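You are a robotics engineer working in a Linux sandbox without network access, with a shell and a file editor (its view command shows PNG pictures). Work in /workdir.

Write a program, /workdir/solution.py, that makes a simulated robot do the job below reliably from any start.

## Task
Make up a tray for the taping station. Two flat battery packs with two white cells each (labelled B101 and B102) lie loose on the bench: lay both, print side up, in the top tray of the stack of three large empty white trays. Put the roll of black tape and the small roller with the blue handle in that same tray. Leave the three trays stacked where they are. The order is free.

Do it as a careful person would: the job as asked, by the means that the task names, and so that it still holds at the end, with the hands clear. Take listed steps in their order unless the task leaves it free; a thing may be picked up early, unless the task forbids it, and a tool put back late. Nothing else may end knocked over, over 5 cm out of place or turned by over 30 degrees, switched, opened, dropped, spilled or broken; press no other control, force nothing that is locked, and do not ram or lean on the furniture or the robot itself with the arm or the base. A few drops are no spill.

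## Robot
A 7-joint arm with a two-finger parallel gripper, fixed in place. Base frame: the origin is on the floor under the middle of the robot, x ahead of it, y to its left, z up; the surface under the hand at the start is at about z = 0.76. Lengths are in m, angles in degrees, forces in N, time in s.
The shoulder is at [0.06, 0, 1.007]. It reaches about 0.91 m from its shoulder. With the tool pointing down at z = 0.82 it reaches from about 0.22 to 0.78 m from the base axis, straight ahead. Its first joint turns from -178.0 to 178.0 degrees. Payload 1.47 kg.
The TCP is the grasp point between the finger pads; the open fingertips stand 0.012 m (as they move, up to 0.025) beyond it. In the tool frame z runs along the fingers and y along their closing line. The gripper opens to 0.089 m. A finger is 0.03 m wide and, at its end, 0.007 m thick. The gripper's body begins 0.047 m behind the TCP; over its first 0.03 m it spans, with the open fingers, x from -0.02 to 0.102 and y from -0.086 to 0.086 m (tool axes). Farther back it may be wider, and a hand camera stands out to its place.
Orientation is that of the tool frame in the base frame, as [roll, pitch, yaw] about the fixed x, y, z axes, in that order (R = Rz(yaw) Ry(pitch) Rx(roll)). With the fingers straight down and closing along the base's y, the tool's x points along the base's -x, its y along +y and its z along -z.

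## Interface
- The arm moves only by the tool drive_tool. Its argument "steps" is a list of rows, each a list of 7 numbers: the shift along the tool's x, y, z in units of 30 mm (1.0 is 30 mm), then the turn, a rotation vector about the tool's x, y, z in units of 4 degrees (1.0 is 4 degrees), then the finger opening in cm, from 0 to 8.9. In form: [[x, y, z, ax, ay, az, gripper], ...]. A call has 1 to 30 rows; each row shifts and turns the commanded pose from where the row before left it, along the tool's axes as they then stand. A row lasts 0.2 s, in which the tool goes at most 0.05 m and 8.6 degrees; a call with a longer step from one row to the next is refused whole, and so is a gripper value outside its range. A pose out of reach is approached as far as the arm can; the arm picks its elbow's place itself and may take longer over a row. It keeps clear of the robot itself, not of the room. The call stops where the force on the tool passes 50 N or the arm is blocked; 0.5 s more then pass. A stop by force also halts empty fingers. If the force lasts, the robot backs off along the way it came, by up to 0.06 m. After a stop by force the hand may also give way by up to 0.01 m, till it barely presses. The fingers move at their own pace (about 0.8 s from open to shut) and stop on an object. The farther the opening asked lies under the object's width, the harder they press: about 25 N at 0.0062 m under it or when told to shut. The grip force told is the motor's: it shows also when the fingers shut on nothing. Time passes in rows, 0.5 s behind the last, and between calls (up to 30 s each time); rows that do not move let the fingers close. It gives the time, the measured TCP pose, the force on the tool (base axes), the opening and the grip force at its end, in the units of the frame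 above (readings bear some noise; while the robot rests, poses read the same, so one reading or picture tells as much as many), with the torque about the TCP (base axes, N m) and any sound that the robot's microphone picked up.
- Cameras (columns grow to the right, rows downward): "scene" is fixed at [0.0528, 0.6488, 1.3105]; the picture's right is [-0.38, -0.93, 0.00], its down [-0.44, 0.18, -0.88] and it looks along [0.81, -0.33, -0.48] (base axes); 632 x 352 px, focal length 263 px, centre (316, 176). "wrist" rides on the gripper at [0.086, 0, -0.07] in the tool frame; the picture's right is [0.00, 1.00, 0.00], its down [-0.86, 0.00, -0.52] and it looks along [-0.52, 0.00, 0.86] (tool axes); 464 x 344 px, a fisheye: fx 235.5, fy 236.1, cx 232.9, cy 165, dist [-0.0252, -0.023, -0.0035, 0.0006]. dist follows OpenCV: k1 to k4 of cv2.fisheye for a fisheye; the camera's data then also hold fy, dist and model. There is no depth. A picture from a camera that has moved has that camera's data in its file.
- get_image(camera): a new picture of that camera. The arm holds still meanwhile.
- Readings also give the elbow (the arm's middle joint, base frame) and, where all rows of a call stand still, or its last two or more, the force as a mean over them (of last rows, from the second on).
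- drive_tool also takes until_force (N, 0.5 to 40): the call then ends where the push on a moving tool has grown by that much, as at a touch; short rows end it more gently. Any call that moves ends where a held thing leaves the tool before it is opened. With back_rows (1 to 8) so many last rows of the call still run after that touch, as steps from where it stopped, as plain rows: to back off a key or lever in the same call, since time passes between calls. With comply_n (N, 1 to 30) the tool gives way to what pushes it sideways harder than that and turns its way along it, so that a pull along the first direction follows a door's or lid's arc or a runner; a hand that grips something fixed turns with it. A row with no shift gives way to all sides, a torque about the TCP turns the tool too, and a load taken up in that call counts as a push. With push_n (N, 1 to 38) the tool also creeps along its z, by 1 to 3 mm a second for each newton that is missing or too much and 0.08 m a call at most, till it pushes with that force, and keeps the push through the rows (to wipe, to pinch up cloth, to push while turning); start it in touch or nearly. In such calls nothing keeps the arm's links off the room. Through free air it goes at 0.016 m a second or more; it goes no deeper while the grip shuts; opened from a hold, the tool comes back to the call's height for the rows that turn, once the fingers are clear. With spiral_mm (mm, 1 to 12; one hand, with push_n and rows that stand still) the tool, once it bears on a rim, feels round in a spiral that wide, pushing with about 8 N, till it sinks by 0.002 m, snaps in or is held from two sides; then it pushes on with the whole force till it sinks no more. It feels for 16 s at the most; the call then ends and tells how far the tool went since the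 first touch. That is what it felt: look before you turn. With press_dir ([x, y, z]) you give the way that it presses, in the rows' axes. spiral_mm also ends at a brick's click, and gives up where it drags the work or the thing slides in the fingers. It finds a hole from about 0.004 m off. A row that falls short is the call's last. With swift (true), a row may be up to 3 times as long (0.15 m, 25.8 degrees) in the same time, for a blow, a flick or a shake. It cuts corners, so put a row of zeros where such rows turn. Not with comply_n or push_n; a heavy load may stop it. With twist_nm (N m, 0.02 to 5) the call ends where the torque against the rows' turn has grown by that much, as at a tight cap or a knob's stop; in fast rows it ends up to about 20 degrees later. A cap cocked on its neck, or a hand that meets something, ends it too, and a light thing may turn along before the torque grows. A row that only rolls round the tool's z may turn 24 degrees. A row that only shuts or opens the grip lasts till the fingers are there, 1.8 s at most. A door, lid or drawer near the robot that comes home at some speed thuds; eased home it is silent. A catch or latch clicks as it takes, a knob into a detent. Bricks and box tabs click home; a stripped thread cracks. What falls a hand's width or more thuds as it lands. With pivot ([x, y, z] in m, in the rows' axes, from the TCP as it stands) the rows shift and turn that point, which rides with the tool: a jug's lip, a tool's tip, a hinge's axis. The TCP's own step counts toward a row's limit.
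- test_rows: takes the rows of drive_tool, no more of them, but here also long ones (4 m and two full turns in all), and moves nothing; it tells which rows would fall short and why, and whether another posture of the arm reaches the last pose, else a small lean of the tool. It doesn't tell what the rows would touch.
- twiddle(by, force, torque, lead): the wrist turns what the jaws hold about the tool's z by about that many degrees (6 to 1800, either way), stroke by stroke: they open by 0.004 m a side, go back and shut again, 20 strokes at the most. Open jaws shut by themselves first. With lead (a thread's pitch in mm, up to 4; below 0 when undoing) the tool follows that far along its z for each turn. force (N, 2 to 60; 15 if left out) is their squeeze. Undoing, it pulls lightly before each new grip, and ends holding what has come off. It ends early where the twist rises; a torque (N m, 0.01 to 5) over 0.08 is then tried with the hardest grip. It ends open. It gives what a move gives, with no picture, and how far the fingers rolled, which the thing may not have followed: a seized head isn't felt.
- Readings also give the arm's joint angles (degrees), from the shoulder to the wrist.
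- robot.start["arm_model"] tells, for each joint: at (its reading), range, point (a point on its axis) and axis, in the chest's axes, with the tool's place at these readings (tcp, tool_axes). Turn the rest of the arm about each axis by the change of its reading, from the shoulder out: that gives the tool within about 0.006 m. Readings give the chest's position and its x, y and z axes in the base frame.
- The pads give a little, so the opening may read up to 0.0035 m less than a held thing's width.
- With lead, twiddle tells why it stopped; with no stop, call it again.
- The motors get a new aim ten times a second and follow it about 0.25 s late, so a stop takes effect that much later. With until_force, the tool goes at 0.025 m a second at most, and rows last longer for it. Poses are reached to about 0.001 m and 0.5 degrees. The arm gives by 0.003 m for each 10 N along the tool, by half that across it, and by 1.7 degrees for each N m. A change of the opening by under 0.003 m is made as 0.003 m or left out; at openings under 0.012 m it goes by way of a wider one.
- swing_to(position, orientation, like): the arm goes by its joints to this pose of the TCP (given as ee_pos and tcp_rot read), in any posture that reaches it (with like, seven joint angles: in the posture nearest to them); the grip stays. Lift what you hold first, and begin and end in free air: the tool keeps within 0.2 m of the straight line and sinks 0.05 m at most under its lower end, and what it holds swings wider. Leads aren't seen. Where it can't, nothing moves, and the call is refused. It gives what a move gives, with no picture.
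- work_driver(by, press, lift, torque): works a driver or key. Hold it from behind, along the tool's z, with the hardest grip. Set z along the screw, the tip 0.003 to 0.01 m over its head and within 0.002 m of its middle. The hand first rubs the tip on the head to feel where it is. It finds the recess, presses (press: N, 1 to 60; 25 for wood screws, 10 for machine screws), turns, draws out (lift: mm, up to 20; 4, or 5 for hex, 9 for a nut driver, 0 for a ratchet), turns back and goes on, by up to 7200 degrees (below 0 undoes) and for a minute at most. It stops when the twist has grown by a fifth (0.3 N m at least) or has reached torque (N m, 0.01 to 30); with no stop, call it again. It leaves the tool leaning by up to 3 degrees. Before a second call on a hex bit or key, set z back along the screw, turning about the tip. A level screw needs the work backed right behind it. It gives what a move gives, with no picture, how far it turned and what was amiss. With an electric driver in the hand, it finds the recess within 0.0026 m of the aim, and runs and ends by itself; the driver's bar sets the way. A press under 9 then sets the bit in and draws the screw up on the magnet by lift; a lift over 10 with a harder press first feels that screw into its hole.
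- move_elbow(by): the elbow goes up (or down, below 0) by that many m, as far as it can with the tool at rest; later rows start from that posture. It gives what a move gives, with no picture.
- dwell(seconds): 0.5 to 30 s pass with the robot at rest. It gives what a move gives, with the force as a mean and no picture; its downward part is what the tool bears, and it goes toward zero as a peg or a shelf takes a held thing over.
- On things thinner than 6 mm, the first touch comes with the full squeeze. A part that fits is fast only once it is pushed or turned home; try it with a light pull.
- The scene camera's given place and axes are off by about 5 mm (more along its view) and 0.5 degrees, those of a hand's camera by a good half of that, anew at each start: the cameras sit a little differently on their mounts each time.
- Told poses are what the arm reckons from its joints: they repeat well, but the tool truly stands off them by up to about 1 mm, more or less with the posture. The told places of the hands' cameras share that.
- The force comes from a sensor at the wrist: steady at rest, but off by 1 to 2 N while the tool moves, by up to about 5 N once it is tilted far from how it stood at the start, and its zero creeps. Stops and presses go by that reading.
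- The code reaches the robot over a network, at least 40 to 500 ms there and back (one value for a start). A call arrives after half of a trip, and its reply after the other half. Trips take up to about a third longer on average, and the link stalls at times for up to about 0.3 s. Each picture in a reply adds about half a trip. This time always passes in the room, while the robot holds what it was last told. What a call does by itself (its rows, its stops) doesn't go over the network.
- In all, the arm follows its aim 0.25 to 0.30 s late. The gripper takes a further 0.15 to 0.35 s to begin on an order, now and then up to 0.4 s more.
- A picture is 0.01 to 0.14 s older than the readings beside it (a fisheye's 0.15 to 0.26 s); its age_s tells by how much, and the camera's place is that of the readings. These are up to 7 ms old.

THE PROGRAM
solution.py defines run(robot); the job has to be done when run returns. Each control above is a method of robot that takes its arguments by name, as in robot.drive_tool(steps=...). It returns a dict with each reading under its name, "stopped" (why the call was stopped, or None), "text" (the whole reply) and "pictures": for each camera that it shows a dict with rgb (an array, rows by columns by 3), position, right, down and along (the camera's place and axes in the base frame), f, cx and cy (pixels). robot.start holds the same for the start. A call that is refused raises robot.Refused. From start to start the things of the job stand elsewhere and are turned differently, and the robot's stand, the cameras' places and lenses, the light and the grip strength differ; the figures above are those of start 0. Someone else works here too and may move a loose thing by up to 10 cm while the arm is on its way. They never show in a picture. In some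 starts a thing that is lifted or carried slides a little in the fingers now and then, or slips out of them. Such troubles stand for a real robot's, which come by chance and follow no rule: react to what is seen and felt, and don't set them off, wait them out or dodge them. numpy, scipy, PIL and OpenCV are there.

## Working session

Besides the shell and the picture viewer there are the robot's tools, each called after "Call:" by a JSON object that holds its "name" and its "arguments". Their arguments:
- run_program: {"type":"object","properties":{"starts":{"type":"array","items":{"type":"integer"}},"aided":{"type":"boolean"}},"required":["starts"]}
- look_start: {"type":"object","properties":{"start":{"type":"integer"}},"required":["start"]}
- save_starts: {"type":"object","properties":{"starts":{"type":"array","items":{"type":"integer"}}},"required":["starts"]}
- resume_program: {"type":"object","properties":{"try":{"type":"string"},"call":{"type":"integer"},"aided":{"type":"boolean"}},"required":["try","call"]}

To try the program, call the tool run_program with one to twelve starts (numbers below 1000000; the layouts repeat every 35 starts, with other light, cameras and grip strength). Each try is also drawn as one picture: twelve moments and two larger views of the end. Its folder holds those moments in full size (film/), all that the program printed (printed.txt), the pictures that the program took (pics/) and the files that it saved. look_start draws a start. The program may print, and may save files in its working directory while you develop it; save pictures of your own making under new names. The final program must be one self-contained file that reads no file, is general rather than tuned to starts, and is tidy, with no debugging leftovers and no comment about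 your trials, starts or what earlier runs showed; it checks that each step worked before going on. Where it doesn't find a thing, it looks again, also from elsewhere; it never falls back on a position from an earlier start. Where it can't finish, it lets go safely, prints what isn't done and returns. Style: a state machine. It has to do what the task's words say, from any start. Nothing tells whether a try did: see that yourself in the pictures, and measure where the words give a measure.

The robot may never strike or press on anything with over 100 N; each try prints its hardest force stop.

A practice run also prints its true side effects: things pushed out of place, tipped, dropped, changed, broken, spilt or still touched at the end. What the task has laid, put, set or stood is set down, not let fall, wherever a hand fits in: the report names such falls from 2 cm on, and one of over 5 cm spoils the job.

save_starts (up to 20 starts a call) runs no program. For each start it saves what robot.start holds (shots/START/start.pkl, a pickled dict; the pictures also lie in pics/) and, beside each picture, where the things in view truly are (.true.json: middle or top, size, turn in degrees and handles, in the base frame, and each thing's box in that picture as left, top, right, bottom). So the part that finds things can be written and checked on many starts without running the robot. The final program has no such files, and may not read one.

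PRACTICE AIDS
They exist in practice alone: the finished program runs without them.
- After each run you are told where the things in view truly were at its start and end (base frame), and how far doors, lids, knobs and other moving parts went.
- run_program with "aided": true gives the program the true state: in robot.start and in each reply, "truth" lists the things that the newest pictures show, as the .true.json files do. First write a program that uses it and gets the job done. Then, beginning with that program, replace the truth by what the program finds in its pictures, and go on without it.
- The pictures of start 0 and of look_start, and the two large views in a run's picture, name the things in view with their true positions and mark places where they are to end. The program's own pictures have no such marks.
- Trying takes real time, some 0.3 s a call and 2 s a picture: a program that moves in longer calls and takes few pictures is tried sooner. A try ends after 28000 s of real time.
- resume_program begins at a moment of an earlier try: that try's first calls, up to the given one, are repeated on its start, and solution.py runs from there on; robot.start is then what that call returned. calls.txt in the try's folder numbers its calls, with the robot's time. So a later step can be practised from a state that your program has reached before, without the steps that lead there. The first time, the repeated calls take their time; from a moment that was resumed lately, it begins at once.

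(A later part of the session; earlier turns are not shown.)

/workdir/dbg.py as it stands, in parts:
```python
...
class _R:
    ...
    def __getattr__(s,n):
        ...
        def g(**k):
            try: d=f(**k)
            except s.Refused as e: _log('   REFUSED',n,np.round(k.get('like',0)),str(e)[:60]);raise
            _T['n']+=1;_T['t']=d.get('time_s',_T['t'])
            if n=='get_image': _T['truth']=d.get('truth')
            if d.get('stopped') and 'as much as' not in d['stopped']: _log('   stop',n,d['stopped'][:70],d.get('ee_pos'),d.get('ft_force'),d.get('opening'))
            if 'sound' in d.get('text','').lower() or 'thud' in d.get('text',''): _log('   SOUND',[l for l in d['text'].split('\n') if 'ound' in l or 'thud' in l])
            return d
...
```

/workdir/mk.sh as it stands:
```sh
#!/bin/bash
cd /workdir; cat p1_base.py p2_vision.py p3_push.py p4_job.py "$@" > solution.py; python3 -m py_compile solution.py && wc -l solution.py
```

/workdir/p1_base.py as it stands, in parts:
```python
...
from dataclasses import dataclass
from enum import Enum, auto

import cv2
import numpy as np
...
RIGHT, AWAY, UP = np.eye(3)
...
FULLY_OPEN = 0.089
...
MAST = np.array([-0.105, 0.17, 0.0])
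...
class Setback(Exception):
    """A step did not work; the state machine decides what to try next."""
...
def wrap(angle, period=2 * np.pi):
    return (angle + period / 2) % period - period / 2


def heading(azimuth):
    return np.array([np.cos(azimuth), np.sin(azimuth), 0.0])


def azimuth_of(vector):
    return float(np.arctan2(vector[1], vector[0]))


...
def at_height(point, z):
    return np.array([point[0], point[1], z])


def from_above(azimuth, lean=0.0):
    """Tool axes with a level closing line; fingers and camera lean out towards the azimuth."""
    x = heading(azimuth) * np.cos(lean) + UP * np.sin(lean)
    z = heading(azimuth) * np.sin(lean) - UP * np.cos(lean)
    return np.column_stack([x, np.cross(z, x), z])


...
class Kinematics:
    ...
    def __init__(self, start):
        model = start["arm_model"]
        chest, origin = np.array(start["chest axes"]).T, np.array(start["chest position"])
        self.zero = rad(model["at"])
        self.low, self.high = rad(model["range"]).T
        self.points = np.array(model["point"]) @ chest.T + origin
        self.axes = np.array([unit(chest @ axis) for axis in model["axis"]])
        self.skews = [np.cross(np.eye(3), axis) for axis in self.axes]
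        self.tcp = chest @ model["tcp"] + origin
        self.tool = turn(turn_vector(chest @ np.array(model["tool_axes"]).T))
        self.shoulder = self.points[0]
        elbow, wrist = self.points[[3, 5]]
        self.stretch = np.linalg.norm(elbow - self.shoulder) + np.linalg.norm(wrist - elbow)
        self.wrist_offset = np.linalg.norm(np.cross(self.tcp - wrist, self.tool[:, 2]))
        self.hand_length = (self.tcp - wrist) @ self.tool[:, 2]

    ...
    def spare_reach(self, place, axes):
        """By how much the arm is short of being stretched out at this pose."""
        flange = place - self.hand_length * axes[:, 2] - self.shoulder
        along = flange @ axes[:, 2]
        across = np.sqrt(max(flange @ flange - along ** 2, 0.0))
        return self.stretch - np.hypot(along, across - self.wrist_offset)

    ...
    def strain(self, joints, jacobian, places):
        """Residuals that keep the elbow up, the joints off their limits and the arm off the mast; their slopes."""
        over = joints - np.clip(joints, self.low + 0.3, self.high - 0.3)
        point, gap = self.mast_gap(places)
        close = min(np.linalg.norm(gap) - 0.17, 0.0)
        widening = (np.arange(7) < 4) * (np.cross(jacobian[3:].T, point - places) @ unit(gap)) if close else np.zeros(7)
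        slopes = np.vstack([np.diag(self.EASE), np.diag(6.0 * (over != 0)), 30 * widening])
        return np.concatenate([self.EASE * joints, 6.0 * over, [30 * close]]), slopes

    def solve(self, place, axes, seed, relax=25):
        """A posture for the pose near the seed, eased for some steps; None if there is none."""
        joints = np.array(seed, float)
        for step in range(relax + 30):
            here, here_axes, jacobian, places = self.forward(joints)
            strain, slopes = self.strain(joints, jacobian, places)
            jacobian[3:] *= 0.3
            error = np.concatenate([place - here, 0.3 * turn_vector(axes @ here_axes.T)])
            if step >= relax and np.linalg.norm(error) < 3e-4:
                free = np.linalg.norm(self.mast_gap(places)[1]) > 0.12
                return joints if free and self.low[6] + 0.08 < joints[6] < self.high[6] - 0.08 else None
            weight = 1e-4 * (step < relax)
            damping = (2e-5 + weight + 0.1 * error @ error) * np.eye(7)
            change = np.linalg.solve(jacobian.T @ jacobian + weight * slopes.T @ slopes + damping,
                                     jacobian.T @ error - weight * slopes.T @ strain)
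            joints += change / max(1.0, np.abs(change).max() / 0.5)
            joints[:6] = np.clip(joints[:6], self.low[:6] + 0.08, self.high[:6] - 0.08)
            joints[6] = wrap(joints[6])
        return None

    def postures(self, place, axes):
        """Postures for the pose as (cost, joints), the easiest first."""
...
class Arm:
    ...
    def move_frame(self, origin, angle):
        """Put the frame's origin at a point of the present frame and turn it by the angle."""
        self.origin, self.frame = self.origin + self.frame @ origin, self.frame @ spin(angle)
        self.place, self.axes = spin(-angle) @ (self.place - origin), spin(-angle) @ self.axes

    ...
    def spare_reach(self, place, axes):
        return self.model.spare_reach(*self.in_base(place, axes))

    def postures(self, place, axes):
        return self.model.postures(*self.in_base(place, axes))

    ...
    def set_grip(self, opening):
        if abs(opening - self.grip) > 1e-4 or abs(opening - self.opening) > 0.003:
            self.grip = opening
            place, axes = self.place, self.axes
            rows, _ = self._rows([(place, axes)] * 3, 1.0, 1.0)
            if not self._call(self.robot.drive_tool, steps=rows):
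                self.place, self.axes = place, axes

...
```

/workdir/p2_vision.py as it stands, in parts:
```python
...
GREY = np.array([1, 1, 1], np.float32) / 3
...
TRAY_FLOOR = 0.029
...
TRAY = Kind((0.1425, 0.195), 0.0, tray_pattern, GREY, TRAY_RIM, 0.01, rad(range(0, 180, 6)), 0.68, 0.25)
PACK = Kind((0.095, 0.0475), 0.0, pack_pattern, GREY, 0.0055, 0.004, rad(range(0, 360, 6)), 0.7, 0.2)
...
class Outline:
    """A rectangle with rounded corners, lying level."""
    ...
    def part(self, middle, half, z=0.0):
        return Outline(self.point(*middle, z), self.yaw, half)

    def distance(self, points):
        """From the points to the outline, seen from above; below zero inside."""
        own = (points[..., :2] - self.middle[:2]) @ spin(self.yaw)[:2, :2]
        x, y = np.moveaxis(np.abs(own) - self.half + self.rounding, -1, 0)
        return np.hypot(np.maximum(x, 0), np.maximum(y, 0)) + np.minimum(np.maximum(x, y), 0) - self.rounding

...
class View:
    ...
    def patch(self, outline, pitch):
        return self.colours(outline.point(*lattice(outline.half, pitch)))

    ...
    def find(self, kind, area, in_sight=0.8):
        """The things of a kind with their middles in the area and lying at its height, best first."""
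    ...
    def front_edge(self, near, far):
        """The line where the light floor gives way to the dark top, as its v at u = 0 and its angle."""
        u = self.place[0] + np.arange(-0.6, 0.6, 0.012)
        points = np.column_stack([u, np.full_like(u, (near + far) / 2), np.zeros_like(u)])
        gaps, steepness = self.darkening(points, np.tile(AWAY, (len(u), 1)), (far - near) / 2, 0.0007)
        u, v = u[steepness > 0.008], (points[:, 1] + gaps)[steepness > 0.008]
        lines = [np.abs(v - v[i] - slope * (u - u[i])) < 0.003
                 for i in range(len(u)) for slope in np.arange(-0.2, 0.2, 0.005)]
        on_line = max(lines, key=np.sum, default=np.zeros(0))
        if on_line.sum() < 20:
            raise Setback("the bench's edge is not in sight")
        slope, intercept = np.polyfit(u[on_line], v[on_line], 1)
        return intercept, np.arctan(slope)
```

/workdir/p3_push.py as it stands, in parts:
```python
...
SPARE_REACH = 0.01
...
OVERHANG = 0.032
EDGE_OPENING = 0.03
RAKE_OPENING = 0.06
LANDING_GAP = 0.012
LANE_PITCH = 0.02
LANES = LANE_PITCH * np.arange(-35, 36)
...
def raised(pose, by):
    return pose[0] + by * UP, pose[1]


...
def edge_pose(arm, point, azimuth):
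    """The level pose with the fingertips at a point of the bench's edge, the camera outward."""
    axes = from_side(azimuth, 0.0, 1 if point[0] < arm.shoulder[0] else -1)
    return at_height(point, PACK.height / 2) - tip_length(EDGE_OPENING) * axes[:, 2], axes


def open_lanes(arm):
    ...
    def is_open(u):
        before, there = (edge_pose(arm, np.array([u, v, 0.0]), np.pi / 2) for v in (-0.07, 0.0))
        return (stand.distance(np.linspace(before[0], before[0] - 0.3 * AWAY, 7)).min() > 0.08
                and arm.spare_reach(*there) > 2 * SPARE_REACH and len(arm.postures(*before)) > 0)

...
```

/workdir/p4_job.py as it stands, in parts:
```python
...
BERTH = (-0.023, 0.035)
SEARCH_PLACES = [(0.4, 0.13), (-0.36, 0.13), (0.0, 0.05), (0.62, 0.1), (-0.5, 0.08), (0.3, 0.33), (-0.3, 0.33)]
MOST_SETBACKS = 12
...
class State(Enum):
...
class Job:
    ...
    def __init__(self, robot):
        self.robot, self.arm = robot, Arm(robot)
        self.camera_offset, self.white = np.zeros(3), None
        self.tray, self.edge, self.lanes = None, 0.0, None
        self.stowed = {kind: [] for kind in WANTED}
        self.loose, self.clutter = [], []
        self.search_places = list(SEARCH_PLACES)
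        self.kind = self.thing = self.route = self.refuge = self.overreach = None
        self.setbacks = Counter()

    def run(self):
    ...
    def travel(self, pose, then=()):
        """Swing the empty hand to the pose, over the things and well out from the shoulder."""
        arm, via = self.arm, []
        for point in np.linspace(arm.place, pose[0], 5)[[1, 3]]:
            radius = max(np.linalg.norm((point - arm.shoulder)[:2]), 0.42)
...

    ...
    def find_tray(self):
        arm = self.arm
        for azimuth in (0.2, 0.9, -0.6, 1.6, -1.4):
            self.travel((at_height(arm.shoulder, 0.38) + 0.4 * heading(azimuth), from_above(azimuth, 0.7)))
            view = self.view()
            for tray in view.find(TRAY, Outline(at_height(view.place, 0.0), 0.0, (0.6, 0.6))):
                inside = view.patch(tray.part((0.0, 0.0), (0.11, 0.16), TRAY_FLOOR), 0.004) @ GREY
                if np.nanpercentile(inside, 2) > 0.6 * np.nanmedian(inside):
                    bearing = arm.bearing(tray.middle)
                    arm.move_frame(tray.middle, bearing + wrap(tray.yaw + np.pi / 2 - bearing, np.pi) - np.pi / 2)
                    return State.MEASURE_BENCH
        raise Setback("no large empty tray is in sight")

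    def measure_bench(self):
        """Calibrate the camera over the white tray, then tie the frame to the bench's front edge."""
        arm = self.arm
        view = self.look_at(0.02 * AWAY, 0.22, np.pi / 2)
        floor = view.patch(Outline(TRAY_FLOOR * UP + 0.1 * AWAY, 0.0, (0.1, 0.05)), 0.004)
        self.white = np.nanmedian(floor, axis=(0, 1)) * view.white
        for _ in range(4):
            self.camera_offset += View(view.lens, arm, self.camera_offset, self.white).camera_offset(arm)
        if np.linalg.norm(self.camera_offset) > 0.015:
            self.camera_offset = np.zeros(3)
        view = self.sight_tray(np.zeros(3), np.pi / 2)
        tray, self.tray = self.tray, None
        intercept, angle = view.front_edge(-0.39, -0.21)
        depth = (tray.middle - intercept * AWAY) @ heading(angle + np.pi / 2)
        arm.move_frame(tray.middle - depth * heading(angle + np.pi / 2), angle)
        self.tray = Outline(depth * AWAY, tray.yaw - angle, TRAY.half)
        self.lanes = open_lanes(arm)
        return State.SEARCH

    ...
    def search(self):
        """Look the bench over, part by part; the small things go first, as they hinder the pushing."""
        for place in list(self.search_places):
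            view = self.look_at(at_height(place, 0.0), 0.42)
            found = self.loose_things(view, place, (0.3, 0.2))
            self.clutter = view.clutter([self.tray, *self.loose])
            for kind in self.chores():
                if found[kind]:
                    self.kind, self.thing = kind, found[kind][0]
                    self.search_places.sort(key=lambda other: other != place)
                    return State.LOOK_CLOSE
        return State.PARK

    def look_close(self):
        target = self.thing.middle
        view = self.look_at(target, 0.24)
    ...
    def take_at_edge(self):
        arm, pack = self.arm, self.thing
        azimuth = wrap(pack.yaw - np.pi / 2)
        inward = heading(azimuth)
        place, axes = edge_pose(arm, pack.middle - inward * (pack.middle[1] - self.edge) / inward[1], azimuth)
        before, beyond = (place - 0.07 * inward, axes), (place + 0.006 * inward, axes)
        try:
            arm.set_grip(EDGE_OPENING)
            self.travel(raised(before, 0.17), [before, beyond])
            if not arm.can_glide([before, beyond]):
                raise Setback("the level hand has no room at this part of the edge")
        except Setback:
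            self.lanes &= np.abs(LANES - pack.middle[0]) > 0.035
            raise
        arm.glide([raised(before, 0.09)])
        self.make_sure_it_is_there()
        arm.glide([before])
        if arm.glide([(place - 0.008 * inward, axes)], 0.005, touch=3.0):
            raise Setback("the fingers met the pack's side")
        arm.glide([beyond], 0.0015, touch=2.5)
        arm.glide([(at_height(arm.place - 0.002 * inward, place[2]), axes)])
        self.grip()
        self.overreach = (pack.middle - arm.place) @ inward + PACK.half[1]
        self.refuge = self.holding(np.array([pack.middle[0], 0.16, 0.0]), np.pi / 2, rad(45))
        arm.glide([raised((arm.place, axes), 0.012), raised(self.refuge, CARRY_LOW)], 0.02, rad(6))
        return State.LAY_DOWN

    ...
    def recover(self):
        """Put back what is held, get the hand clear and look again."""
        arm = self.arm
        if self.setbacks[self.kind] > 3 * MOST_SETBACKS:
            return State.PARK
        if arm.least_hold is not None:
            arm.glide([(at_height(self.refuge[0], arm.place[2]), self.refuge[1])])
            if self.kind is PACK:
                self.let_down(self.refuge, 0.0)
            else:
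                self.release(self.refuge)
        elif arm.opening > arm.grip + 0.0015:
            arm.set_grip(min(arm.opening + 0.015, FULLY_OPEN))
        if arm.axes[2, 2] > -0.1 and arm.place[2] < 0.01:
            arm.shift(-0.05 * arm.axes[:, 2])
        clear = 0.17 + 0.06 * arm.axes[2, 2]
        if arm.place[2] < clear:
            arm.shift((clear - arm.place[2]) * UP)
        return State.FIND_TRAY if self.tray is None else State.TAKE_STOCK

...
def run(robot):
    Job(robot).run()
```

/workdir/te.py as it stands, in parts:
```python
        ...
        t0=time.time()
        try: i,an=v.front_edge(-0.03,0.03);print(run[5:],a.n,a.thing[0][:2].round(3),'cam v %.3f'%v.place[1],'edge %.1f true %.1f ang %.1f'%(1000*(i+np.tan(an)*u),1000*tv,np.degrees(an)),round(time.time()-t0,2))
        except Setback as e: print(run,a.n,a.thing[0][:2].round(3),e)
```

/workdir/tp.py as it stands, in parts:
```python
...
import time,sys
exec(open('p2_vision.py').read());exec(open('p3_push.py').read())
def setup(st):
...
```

View /workdir/runs/020_start29/film.png

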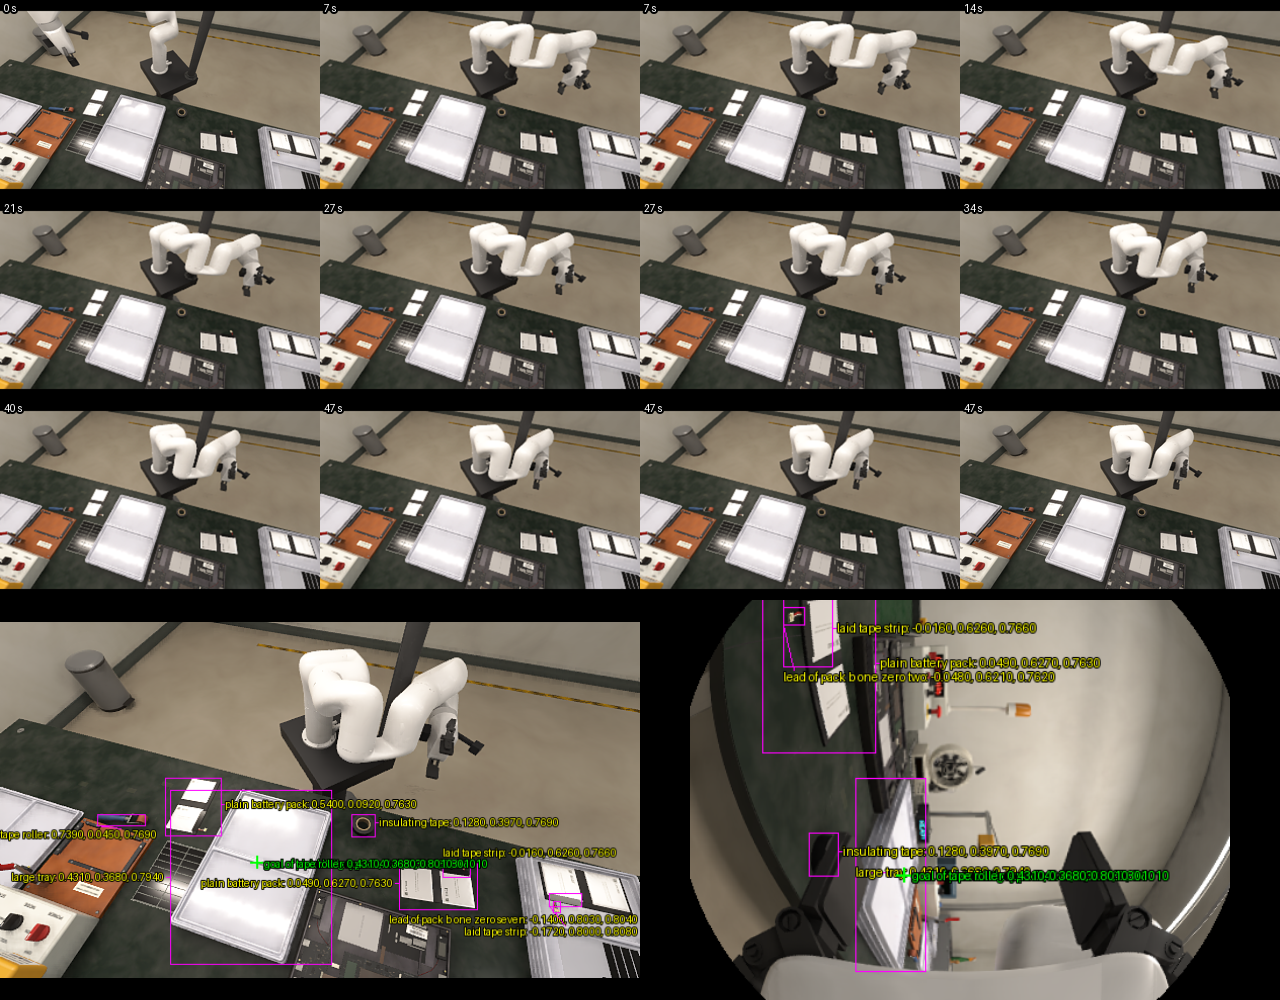

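```bash
cd /workdir && grep -h REFUSED runs/01[2-5]*/log.txt runs/01[2-5]*/printed.txt 2>/dev/null | cut -c1-170 | head -30; cut -c1-260 runs/020_start18/calls.txt | tail -5
```

```text
[181 351s]    REFUSED swing_to [129.0, 47.0, -12.0, 121.0, 78.0, -79.0, -101.0] it found no way there; nothing moved
[87 159s]    REFUSED swing_to [-4.0, -3.0, 24.0, 146.0, 88.0, -12.0, 18.0] it found no way there; nothing moved
[179 339s]    REFUSED swing_to [114.0, 27.0, -4.0, 120.0, -71.0, 100.0, 59.0] it found no way there; nothing moved
[3 6s]    REFUSED swing_to [-61.0, -66.0, -1.0, 146.0, -1.0, 68.0, 0.0] it found no way there; nothing moved
[7 14s]    REFUSED swing_to [-83.0, -44.0, 0.0, 143.0, -0.0, 41.0, 0.0] it found no way there; nothing moved
[11 20s]    REFUSED swing_to [-88.0, -60.0, -0.0, 146.0, -3.0, 59.0, 4.0] it found no way there; nothing moved
[12 23s]    REFUSED swing_to [-43.0, -44.0, 0.0, 143.0, -0.0, 41.0, 0.0] it found no way there; nothing moved
[14 25s]    REFUSED swing_to [-71.0, -49.0, 13.0, 135.0, 16.0, 68.0, -28.0] it found no way there; nothing moved
[15 28s]    REFUSED swing_to [-25.0, -63.0, -5.0, 132.0, -18.0, 109.0, -21.0] it found no way there; nothing moved
[18 36s]    REFUSED swing_to [117.0, -54.0, 14.0, 133.0, 24.0, 87.0, -9.0] it found no way there; nothing moved
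[18 36s]    REFUSED swing_to 0 it found no way there; nothing moved
[19 39s]    REFUSED swing_to [-12.0, -99.0, -13.0, 104.0, -27.0, 153.0, -11.0] it found no way there; nothing moved
[20 42s]    REFUSED swing_to [-53.0, -75.0, -39.0, 112.0, -48.0, 117.0, -6.0] it found no way there; nothing moved
[21 49s]    REFUSED swing_to [-82.0, -48.0, -41.0, 123.0, -42.0, 75.0, -3.0] it found no way there; nothing moved
[22 51s]    REFUSED swing_to [-123.0, -44.0, 0.0, 143.0, -0.0, 41.0, 0.0] it found no way there; nothing moved
[24 57s]    REFUSED swing_to [119.0, -111.0, 18.0, 127.0, -90.0, -91.0, 99.0] it found no way there; nothing moved
[24 57s]    REFUSED swing_to 0 it found no way there; nothing moved
[24 57s]    REFUSED swing_to [110.0, -110.0, 19.0, 129.0, -91.0, -91.0, 98.0] it found no way there; nothing moved
[24 57s]    REFUSED swing_to 0 it found no way there; nothing moved
[24 57s]    REFUSED swing_to [110.0, -110.0, 19.0, 129.0, -91.0, -91.0, 98.0] it found no way there; nothing moved
[24 57s]    REFUSED swing_to 0 it found no way there; nothing moved
[24 57s]    REFUSED swing_to [110.0, -110.0, 19.0, 129.0, -91.0, -91.0, 98.0] it found no way there; nothing moved
[24 57s]    REFUSED swing_to 0 it found no way there; nothing moved
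[24 57s]    REFUSED swing_to [110.0, -110.0, 19.0, 129.0, -91.0, -91.0, 98.0] it found no way there; nothing moved
[24 57s]    REFUSED swing_to 0 it found no way there; nothing moved
[24 57s]    REFUSED swing_to [110.0, -110.0, 19.0, 129.0, -91.0, -91.0, 98.0] it found no way there; nothing moved
[24 57s]    REFUSED swing_to 0 it found no way there; nothing moved
[24 57s]    REFUSED swing_to [110.0, -110.0, 19.0, 129.0, -91.0, -91.0, 98.0] it found no way there; nothing moved
[24 57s]    REFUSED swing_to 0 it found no way there; nothing moved
[24 57s]    REFUSED swing_to [110.0, -110.0, 19.0, 129.0, -91.0, -91.0, 98.0] it found no way there; nothing moved
16 26.6 s test_rows
17 28.8 s drive_tool
18 31.1 s drive_tool
19 32.2 s drive_tool
20 33.3 s drive_tool
```

```bash
cd /workdir && cat > ed.py <<'E'
def sub(f,a,b,n=1):
    s=open(f).read();assert s.count(a)>=1,(f,a);open(f,'w').write(s.replace(a,b) if n==0 else s.replace(a,b,n))
P1,P2,P3,P4='p1_base.py','p2_vision.py','p3_push.py','p4_job.py'
E
python3 - <<'E'
from ed import *
sub(P1,'- 0.17, 0.0)','- 0.15, 0.0)')
sub(P1,'[1]) > 0.12\n','[1]) > 0.08\n')
sub(P1,'        self.shoulder = self.points[0]\n','        self.shoulder = self.points[0]\n        self.high[0] = azimuth_of(MAST - self.shoulder)\n')
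sub(P3,'''        before, there = (edge_pose(arm, np.array([u, v, 0.0]), np.pi / 2) for v in (-0.07, 0.0))
        return (stand.distance(np.linspace(before[0], before[0] - 0.3 * AWAY, 7)).min() > 0.08
                and arm.spare_reach(*there) > 2 * SPARE_REACH and len(arm.postures(*before)) > 0)''',
'''        before, there = (edge_pose(arm, np.array([u, v, 0.0]), np.pi / 2) for v in (-RUN_UP, 0.0))
        return (stand.distance(np.linspace(before[0], before[0] - 0.32 * AWAY, 7)).min() > 0.08
                and arm.spare_reach(*there) > 2 * SPARE_REACH
                and all(arm.postures(*raised(before, height)) for height in (0.0, LEVEL_HOVER)))''')
sub(P3,'EDGE_OPENING = 0.03\n','EDGE_OPENING = 0.03\nRUN_UP = 0.06\nLEVEL_HOVER = 0.17\n')
sub(P4,'(place - 0.07 * inward, axes)','(place - RUN_UP * inward, axes)')
sub(P4,'raised(before, 0.17)','raised(before, LEVEL_HOVER)')
sub(P4,'clear = 0.17 + 0.06','clear = LEVEL_HOVER + 0.06')
# edge
sub(P2,'u = self.place[0] + np.arange(-0.6, 0.6, 0.012)','u = self.place[0] + self.place[2] * np.linspace(-1.5, 1.5, 100)')
sub(P2,'''        """The line where the light floor gives way to the dark top, as its v at u = 0 and its angle."""''','''        """The line where the light floor gives way to the dark top, as v over u; None if not in sight."""''')
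sub(P2,'''        if on_line.sum() < 20:
            raise Setback("the bench's edge is not in sight")
        slope, intercept = np.polyfit(u[on_line], v[on_line], 1)
        return intercept, np.arctan(slope)''','''        return np.poly1d(np.polyfit(u[on_line], v[on_line], 1)) if on_line.sum() >= 18 else None''')
sub(P4,'''        intercept, angle = view.front_edge(-0.39, -0.21)
        depth = (tray.middle - intercept * AWAY) @ heading(angle + np.pi / 2)
''','''        edge = view.front_edge(-0.39, -0.21)
        if edge is None:
            raise Setback("the bench's edge is not in sight")
        angle = np.arctan(edge[1])
        depth = (tray.middle - edge(0.0) * AWAY) @ heading(angle + np.pi / 2)
''')
sub(P4,'''            return State.LOOK_CLOSE
        return State.PUSH if self.kind is PACK else State.PICK_UP''','''            return State.LOOK_CLOSE
        edge = view.front_edge(-0.02, 0.02)
        if edge is not None and view.place[1] > -0.02 and abs(edge[1]) < 0.015:
            self.edge = edge(self.thing.middle[0])
        return State.PUSH if self.kind is PACK else State.PICK_UP''')
sub(P4,'self.kind, self.thing = kind, found[kind][0]','self.kind, self.thing, self.edge = kind, found[kind][0], 0.0')
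# survey
sub(P4,'''        for azimuth in (0.2, 0.9, -0.6, 1.6, -1.4):
            self.travel((at_height(arm.shoulder, 0.38) + 0.4 * heading(azimuth), from_above(azimuth, 0.7)))
            view = self.view()
            for tray in view.find(TRAY, Outline(at_height(view.place, 0.0), 0.0, (0.6, 0.6))):
                inside = view.patch(tray.part((0.0, 0.0), (0.11, 0.16), TRAY_FLOOR), 0.004) @ GREY
                if np.nanpercentile(inside, 2) > 0.6 * np.nanmedian(inside):
                    bearing = arm.bearing(tray.middle)
                    arm.move_frame(tray.middle, bearing + wrap(tray.yaw + np.pi / 2 - bearing, np.pi) - np.pi / 2)
                    return State.MEASURE_BENCH
        raise Setback("no large empty tray is in sight")
''','''        azimuth = next(self.survey) - azimuth_of(arm.frame[:, 0])
        self.travel((at_height(arm.shoulder, 0.38) + 0.4 * heading(azimuth), from_above(azimuth, 0.7)))
        view = self.view()
        for tray in view.find(TRAY, Outline(at_height(view.place, 0.0), 0.0, (0.6, 0.6)), in_sight=0.6):
            inside = view.patch(tray.part((0.0, 0.0), (0.11, 0.16), TRAY_FLOOR), 0.004) @ GREY
            empty = np.nanpercentile(inside, 2) > 0.6 * np.nanmedian(inside)
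            if empty and np.linalg.norm((tray.middle - arm.shoulder)[:2]) < TRAY_REACH:
                bearing = arm.bearing(tray.middle)
                arm.move_frame(tray.middle, bearing + wrap(tray.yaw + np.pi / 2 - bearing, np.pi) - np.pi / 2)
                return State.MEASURE_BENCH
        raise Setback("no stack of empty trays is in sight from here")
''')
sub(P4,'        self.search_places = list(SEARCH_PLACES)\n','        self.survey, self.search_places = cycle(SURVEY_AZIMUTHS), list(SEARCH_PLACES)\n')
sub(P4,'SEARCH_PLACES = [','TRAY_REACH = 0.85\nSURVEY_AZIMUTHS = (0.2, 0.9, -0.5, 0.55, -0.15, 1.4, -1.2)\nSEARCH_PLACES = [')
sub(P1,'from enum import Enum, auto\n','from enum import Enum, auto\nfrom itertools import cycle\n')
sub(P4,'''        elif arm.opening > arm.grip + 0.0015:
            arm.set_grip(min(arm.opening + 0.015, FULLY_OPEN))''','''        elif arm.grip == 0.0:
            arm.set_grip(min(arm.opening + 0.012, FULLY_OPEN))''')
sub('dbg.py',"if d.get('stopped') and 'as much as' not in d['stopped']:","if d.get('stopped') and ('as much as' not in d['stopped'] or k.get('until_force',0)>5):")
sub('te.py','''        try: i,an=v.front_edge(-0.03,0.03);print(run[5:],a.n,a.thing[0][:2].round(3),'cam v %.3f'%v.place[1],'edge %.1f true %.1f ang %.1f'%(1000*(i+np.tan(an)*u),1000*tv,np.degrees(an)),round(time.time()-t0,2))
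        except Setback as e: print(run,a.n,a.thing[0][:2].round(3),e)''','''        e=v.front_edge(-0.02,0.02)
        if a.thing[0][1]<0.03: print(run[5:],a.n,None if e is None else (round(1000*(e(u)-tv),1),round(e[1],3)))''')
E
python3 te.py; python3 tp.py | egrep '^(9|14|18|25|29|33) |FAIL'; ./mk.sh dbg.py
```

```text
014_start0 92 (np.float64(0.5), np.float64(-0.001))
014_start0 208 (np.float64(-1.3), np.float64(-0.0))
015_start14 98 (np.float64(-0.1), np.float64(0.001))
015_start14 179 (np.float64(-1.2), np.float64(-0.002))
015_start19 53 (np.float64(2.5), np.float64(-0.003))
015_start19 85 (np.float64(2.6), np.float64(-0.003))
015_start19 215 (np.float64(-0.4), np.float64(0.001))
015_start19 259 (np.float64(-0.2), np.float64(0.0))
015_start25 71 None
015_start25 177 None
9 | Lu u-0.51 v0.09 lean0 [  91   57   33  120 -120  112   71] 0.1s | LLLuL u0.32 v0.06 lean0 [-45  81  11  88 -90 -79 101] 0.1s
14 | uL u-0.47 v0.05 lean0 [  94   50   21  125 -120  101   77] 0.1s | LLL u0.31 v0.05 lean0 [-37  80  10  89 -82 -79  99] 0.1s
18 | uu u-0.51 v0.05 lean0 [  90   62   41  122 -118  121   72] 0.1s | L u0.43 v0.16 lean30 [-53  62  14  94  83  79 -64] 0.1s
25 | Luu u-0.34 v0.06 lean0 [ 99  55  10 108 -78 103  74] 0.1s | uu u0.43 v0.10 lean0 [-121   46    7  130   63   87  -84] 0.1s
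29 | u u-0.52 v0.15 lean0 [ 101   81   54   98 -129  134   56] 0.1s | uuu u0.32 v0.16 lean0 [-66  45   8 134  74  85 -88] 0.1s
33 | uuuu u-0.39 v0.05 lean0 [  94   69   47  116 -119  129   68] 0.1s | uuuu u0.43 v0.16 lean0 [-58  48   9 126  82  84 -82] 0.1s
1338 solution.py
```

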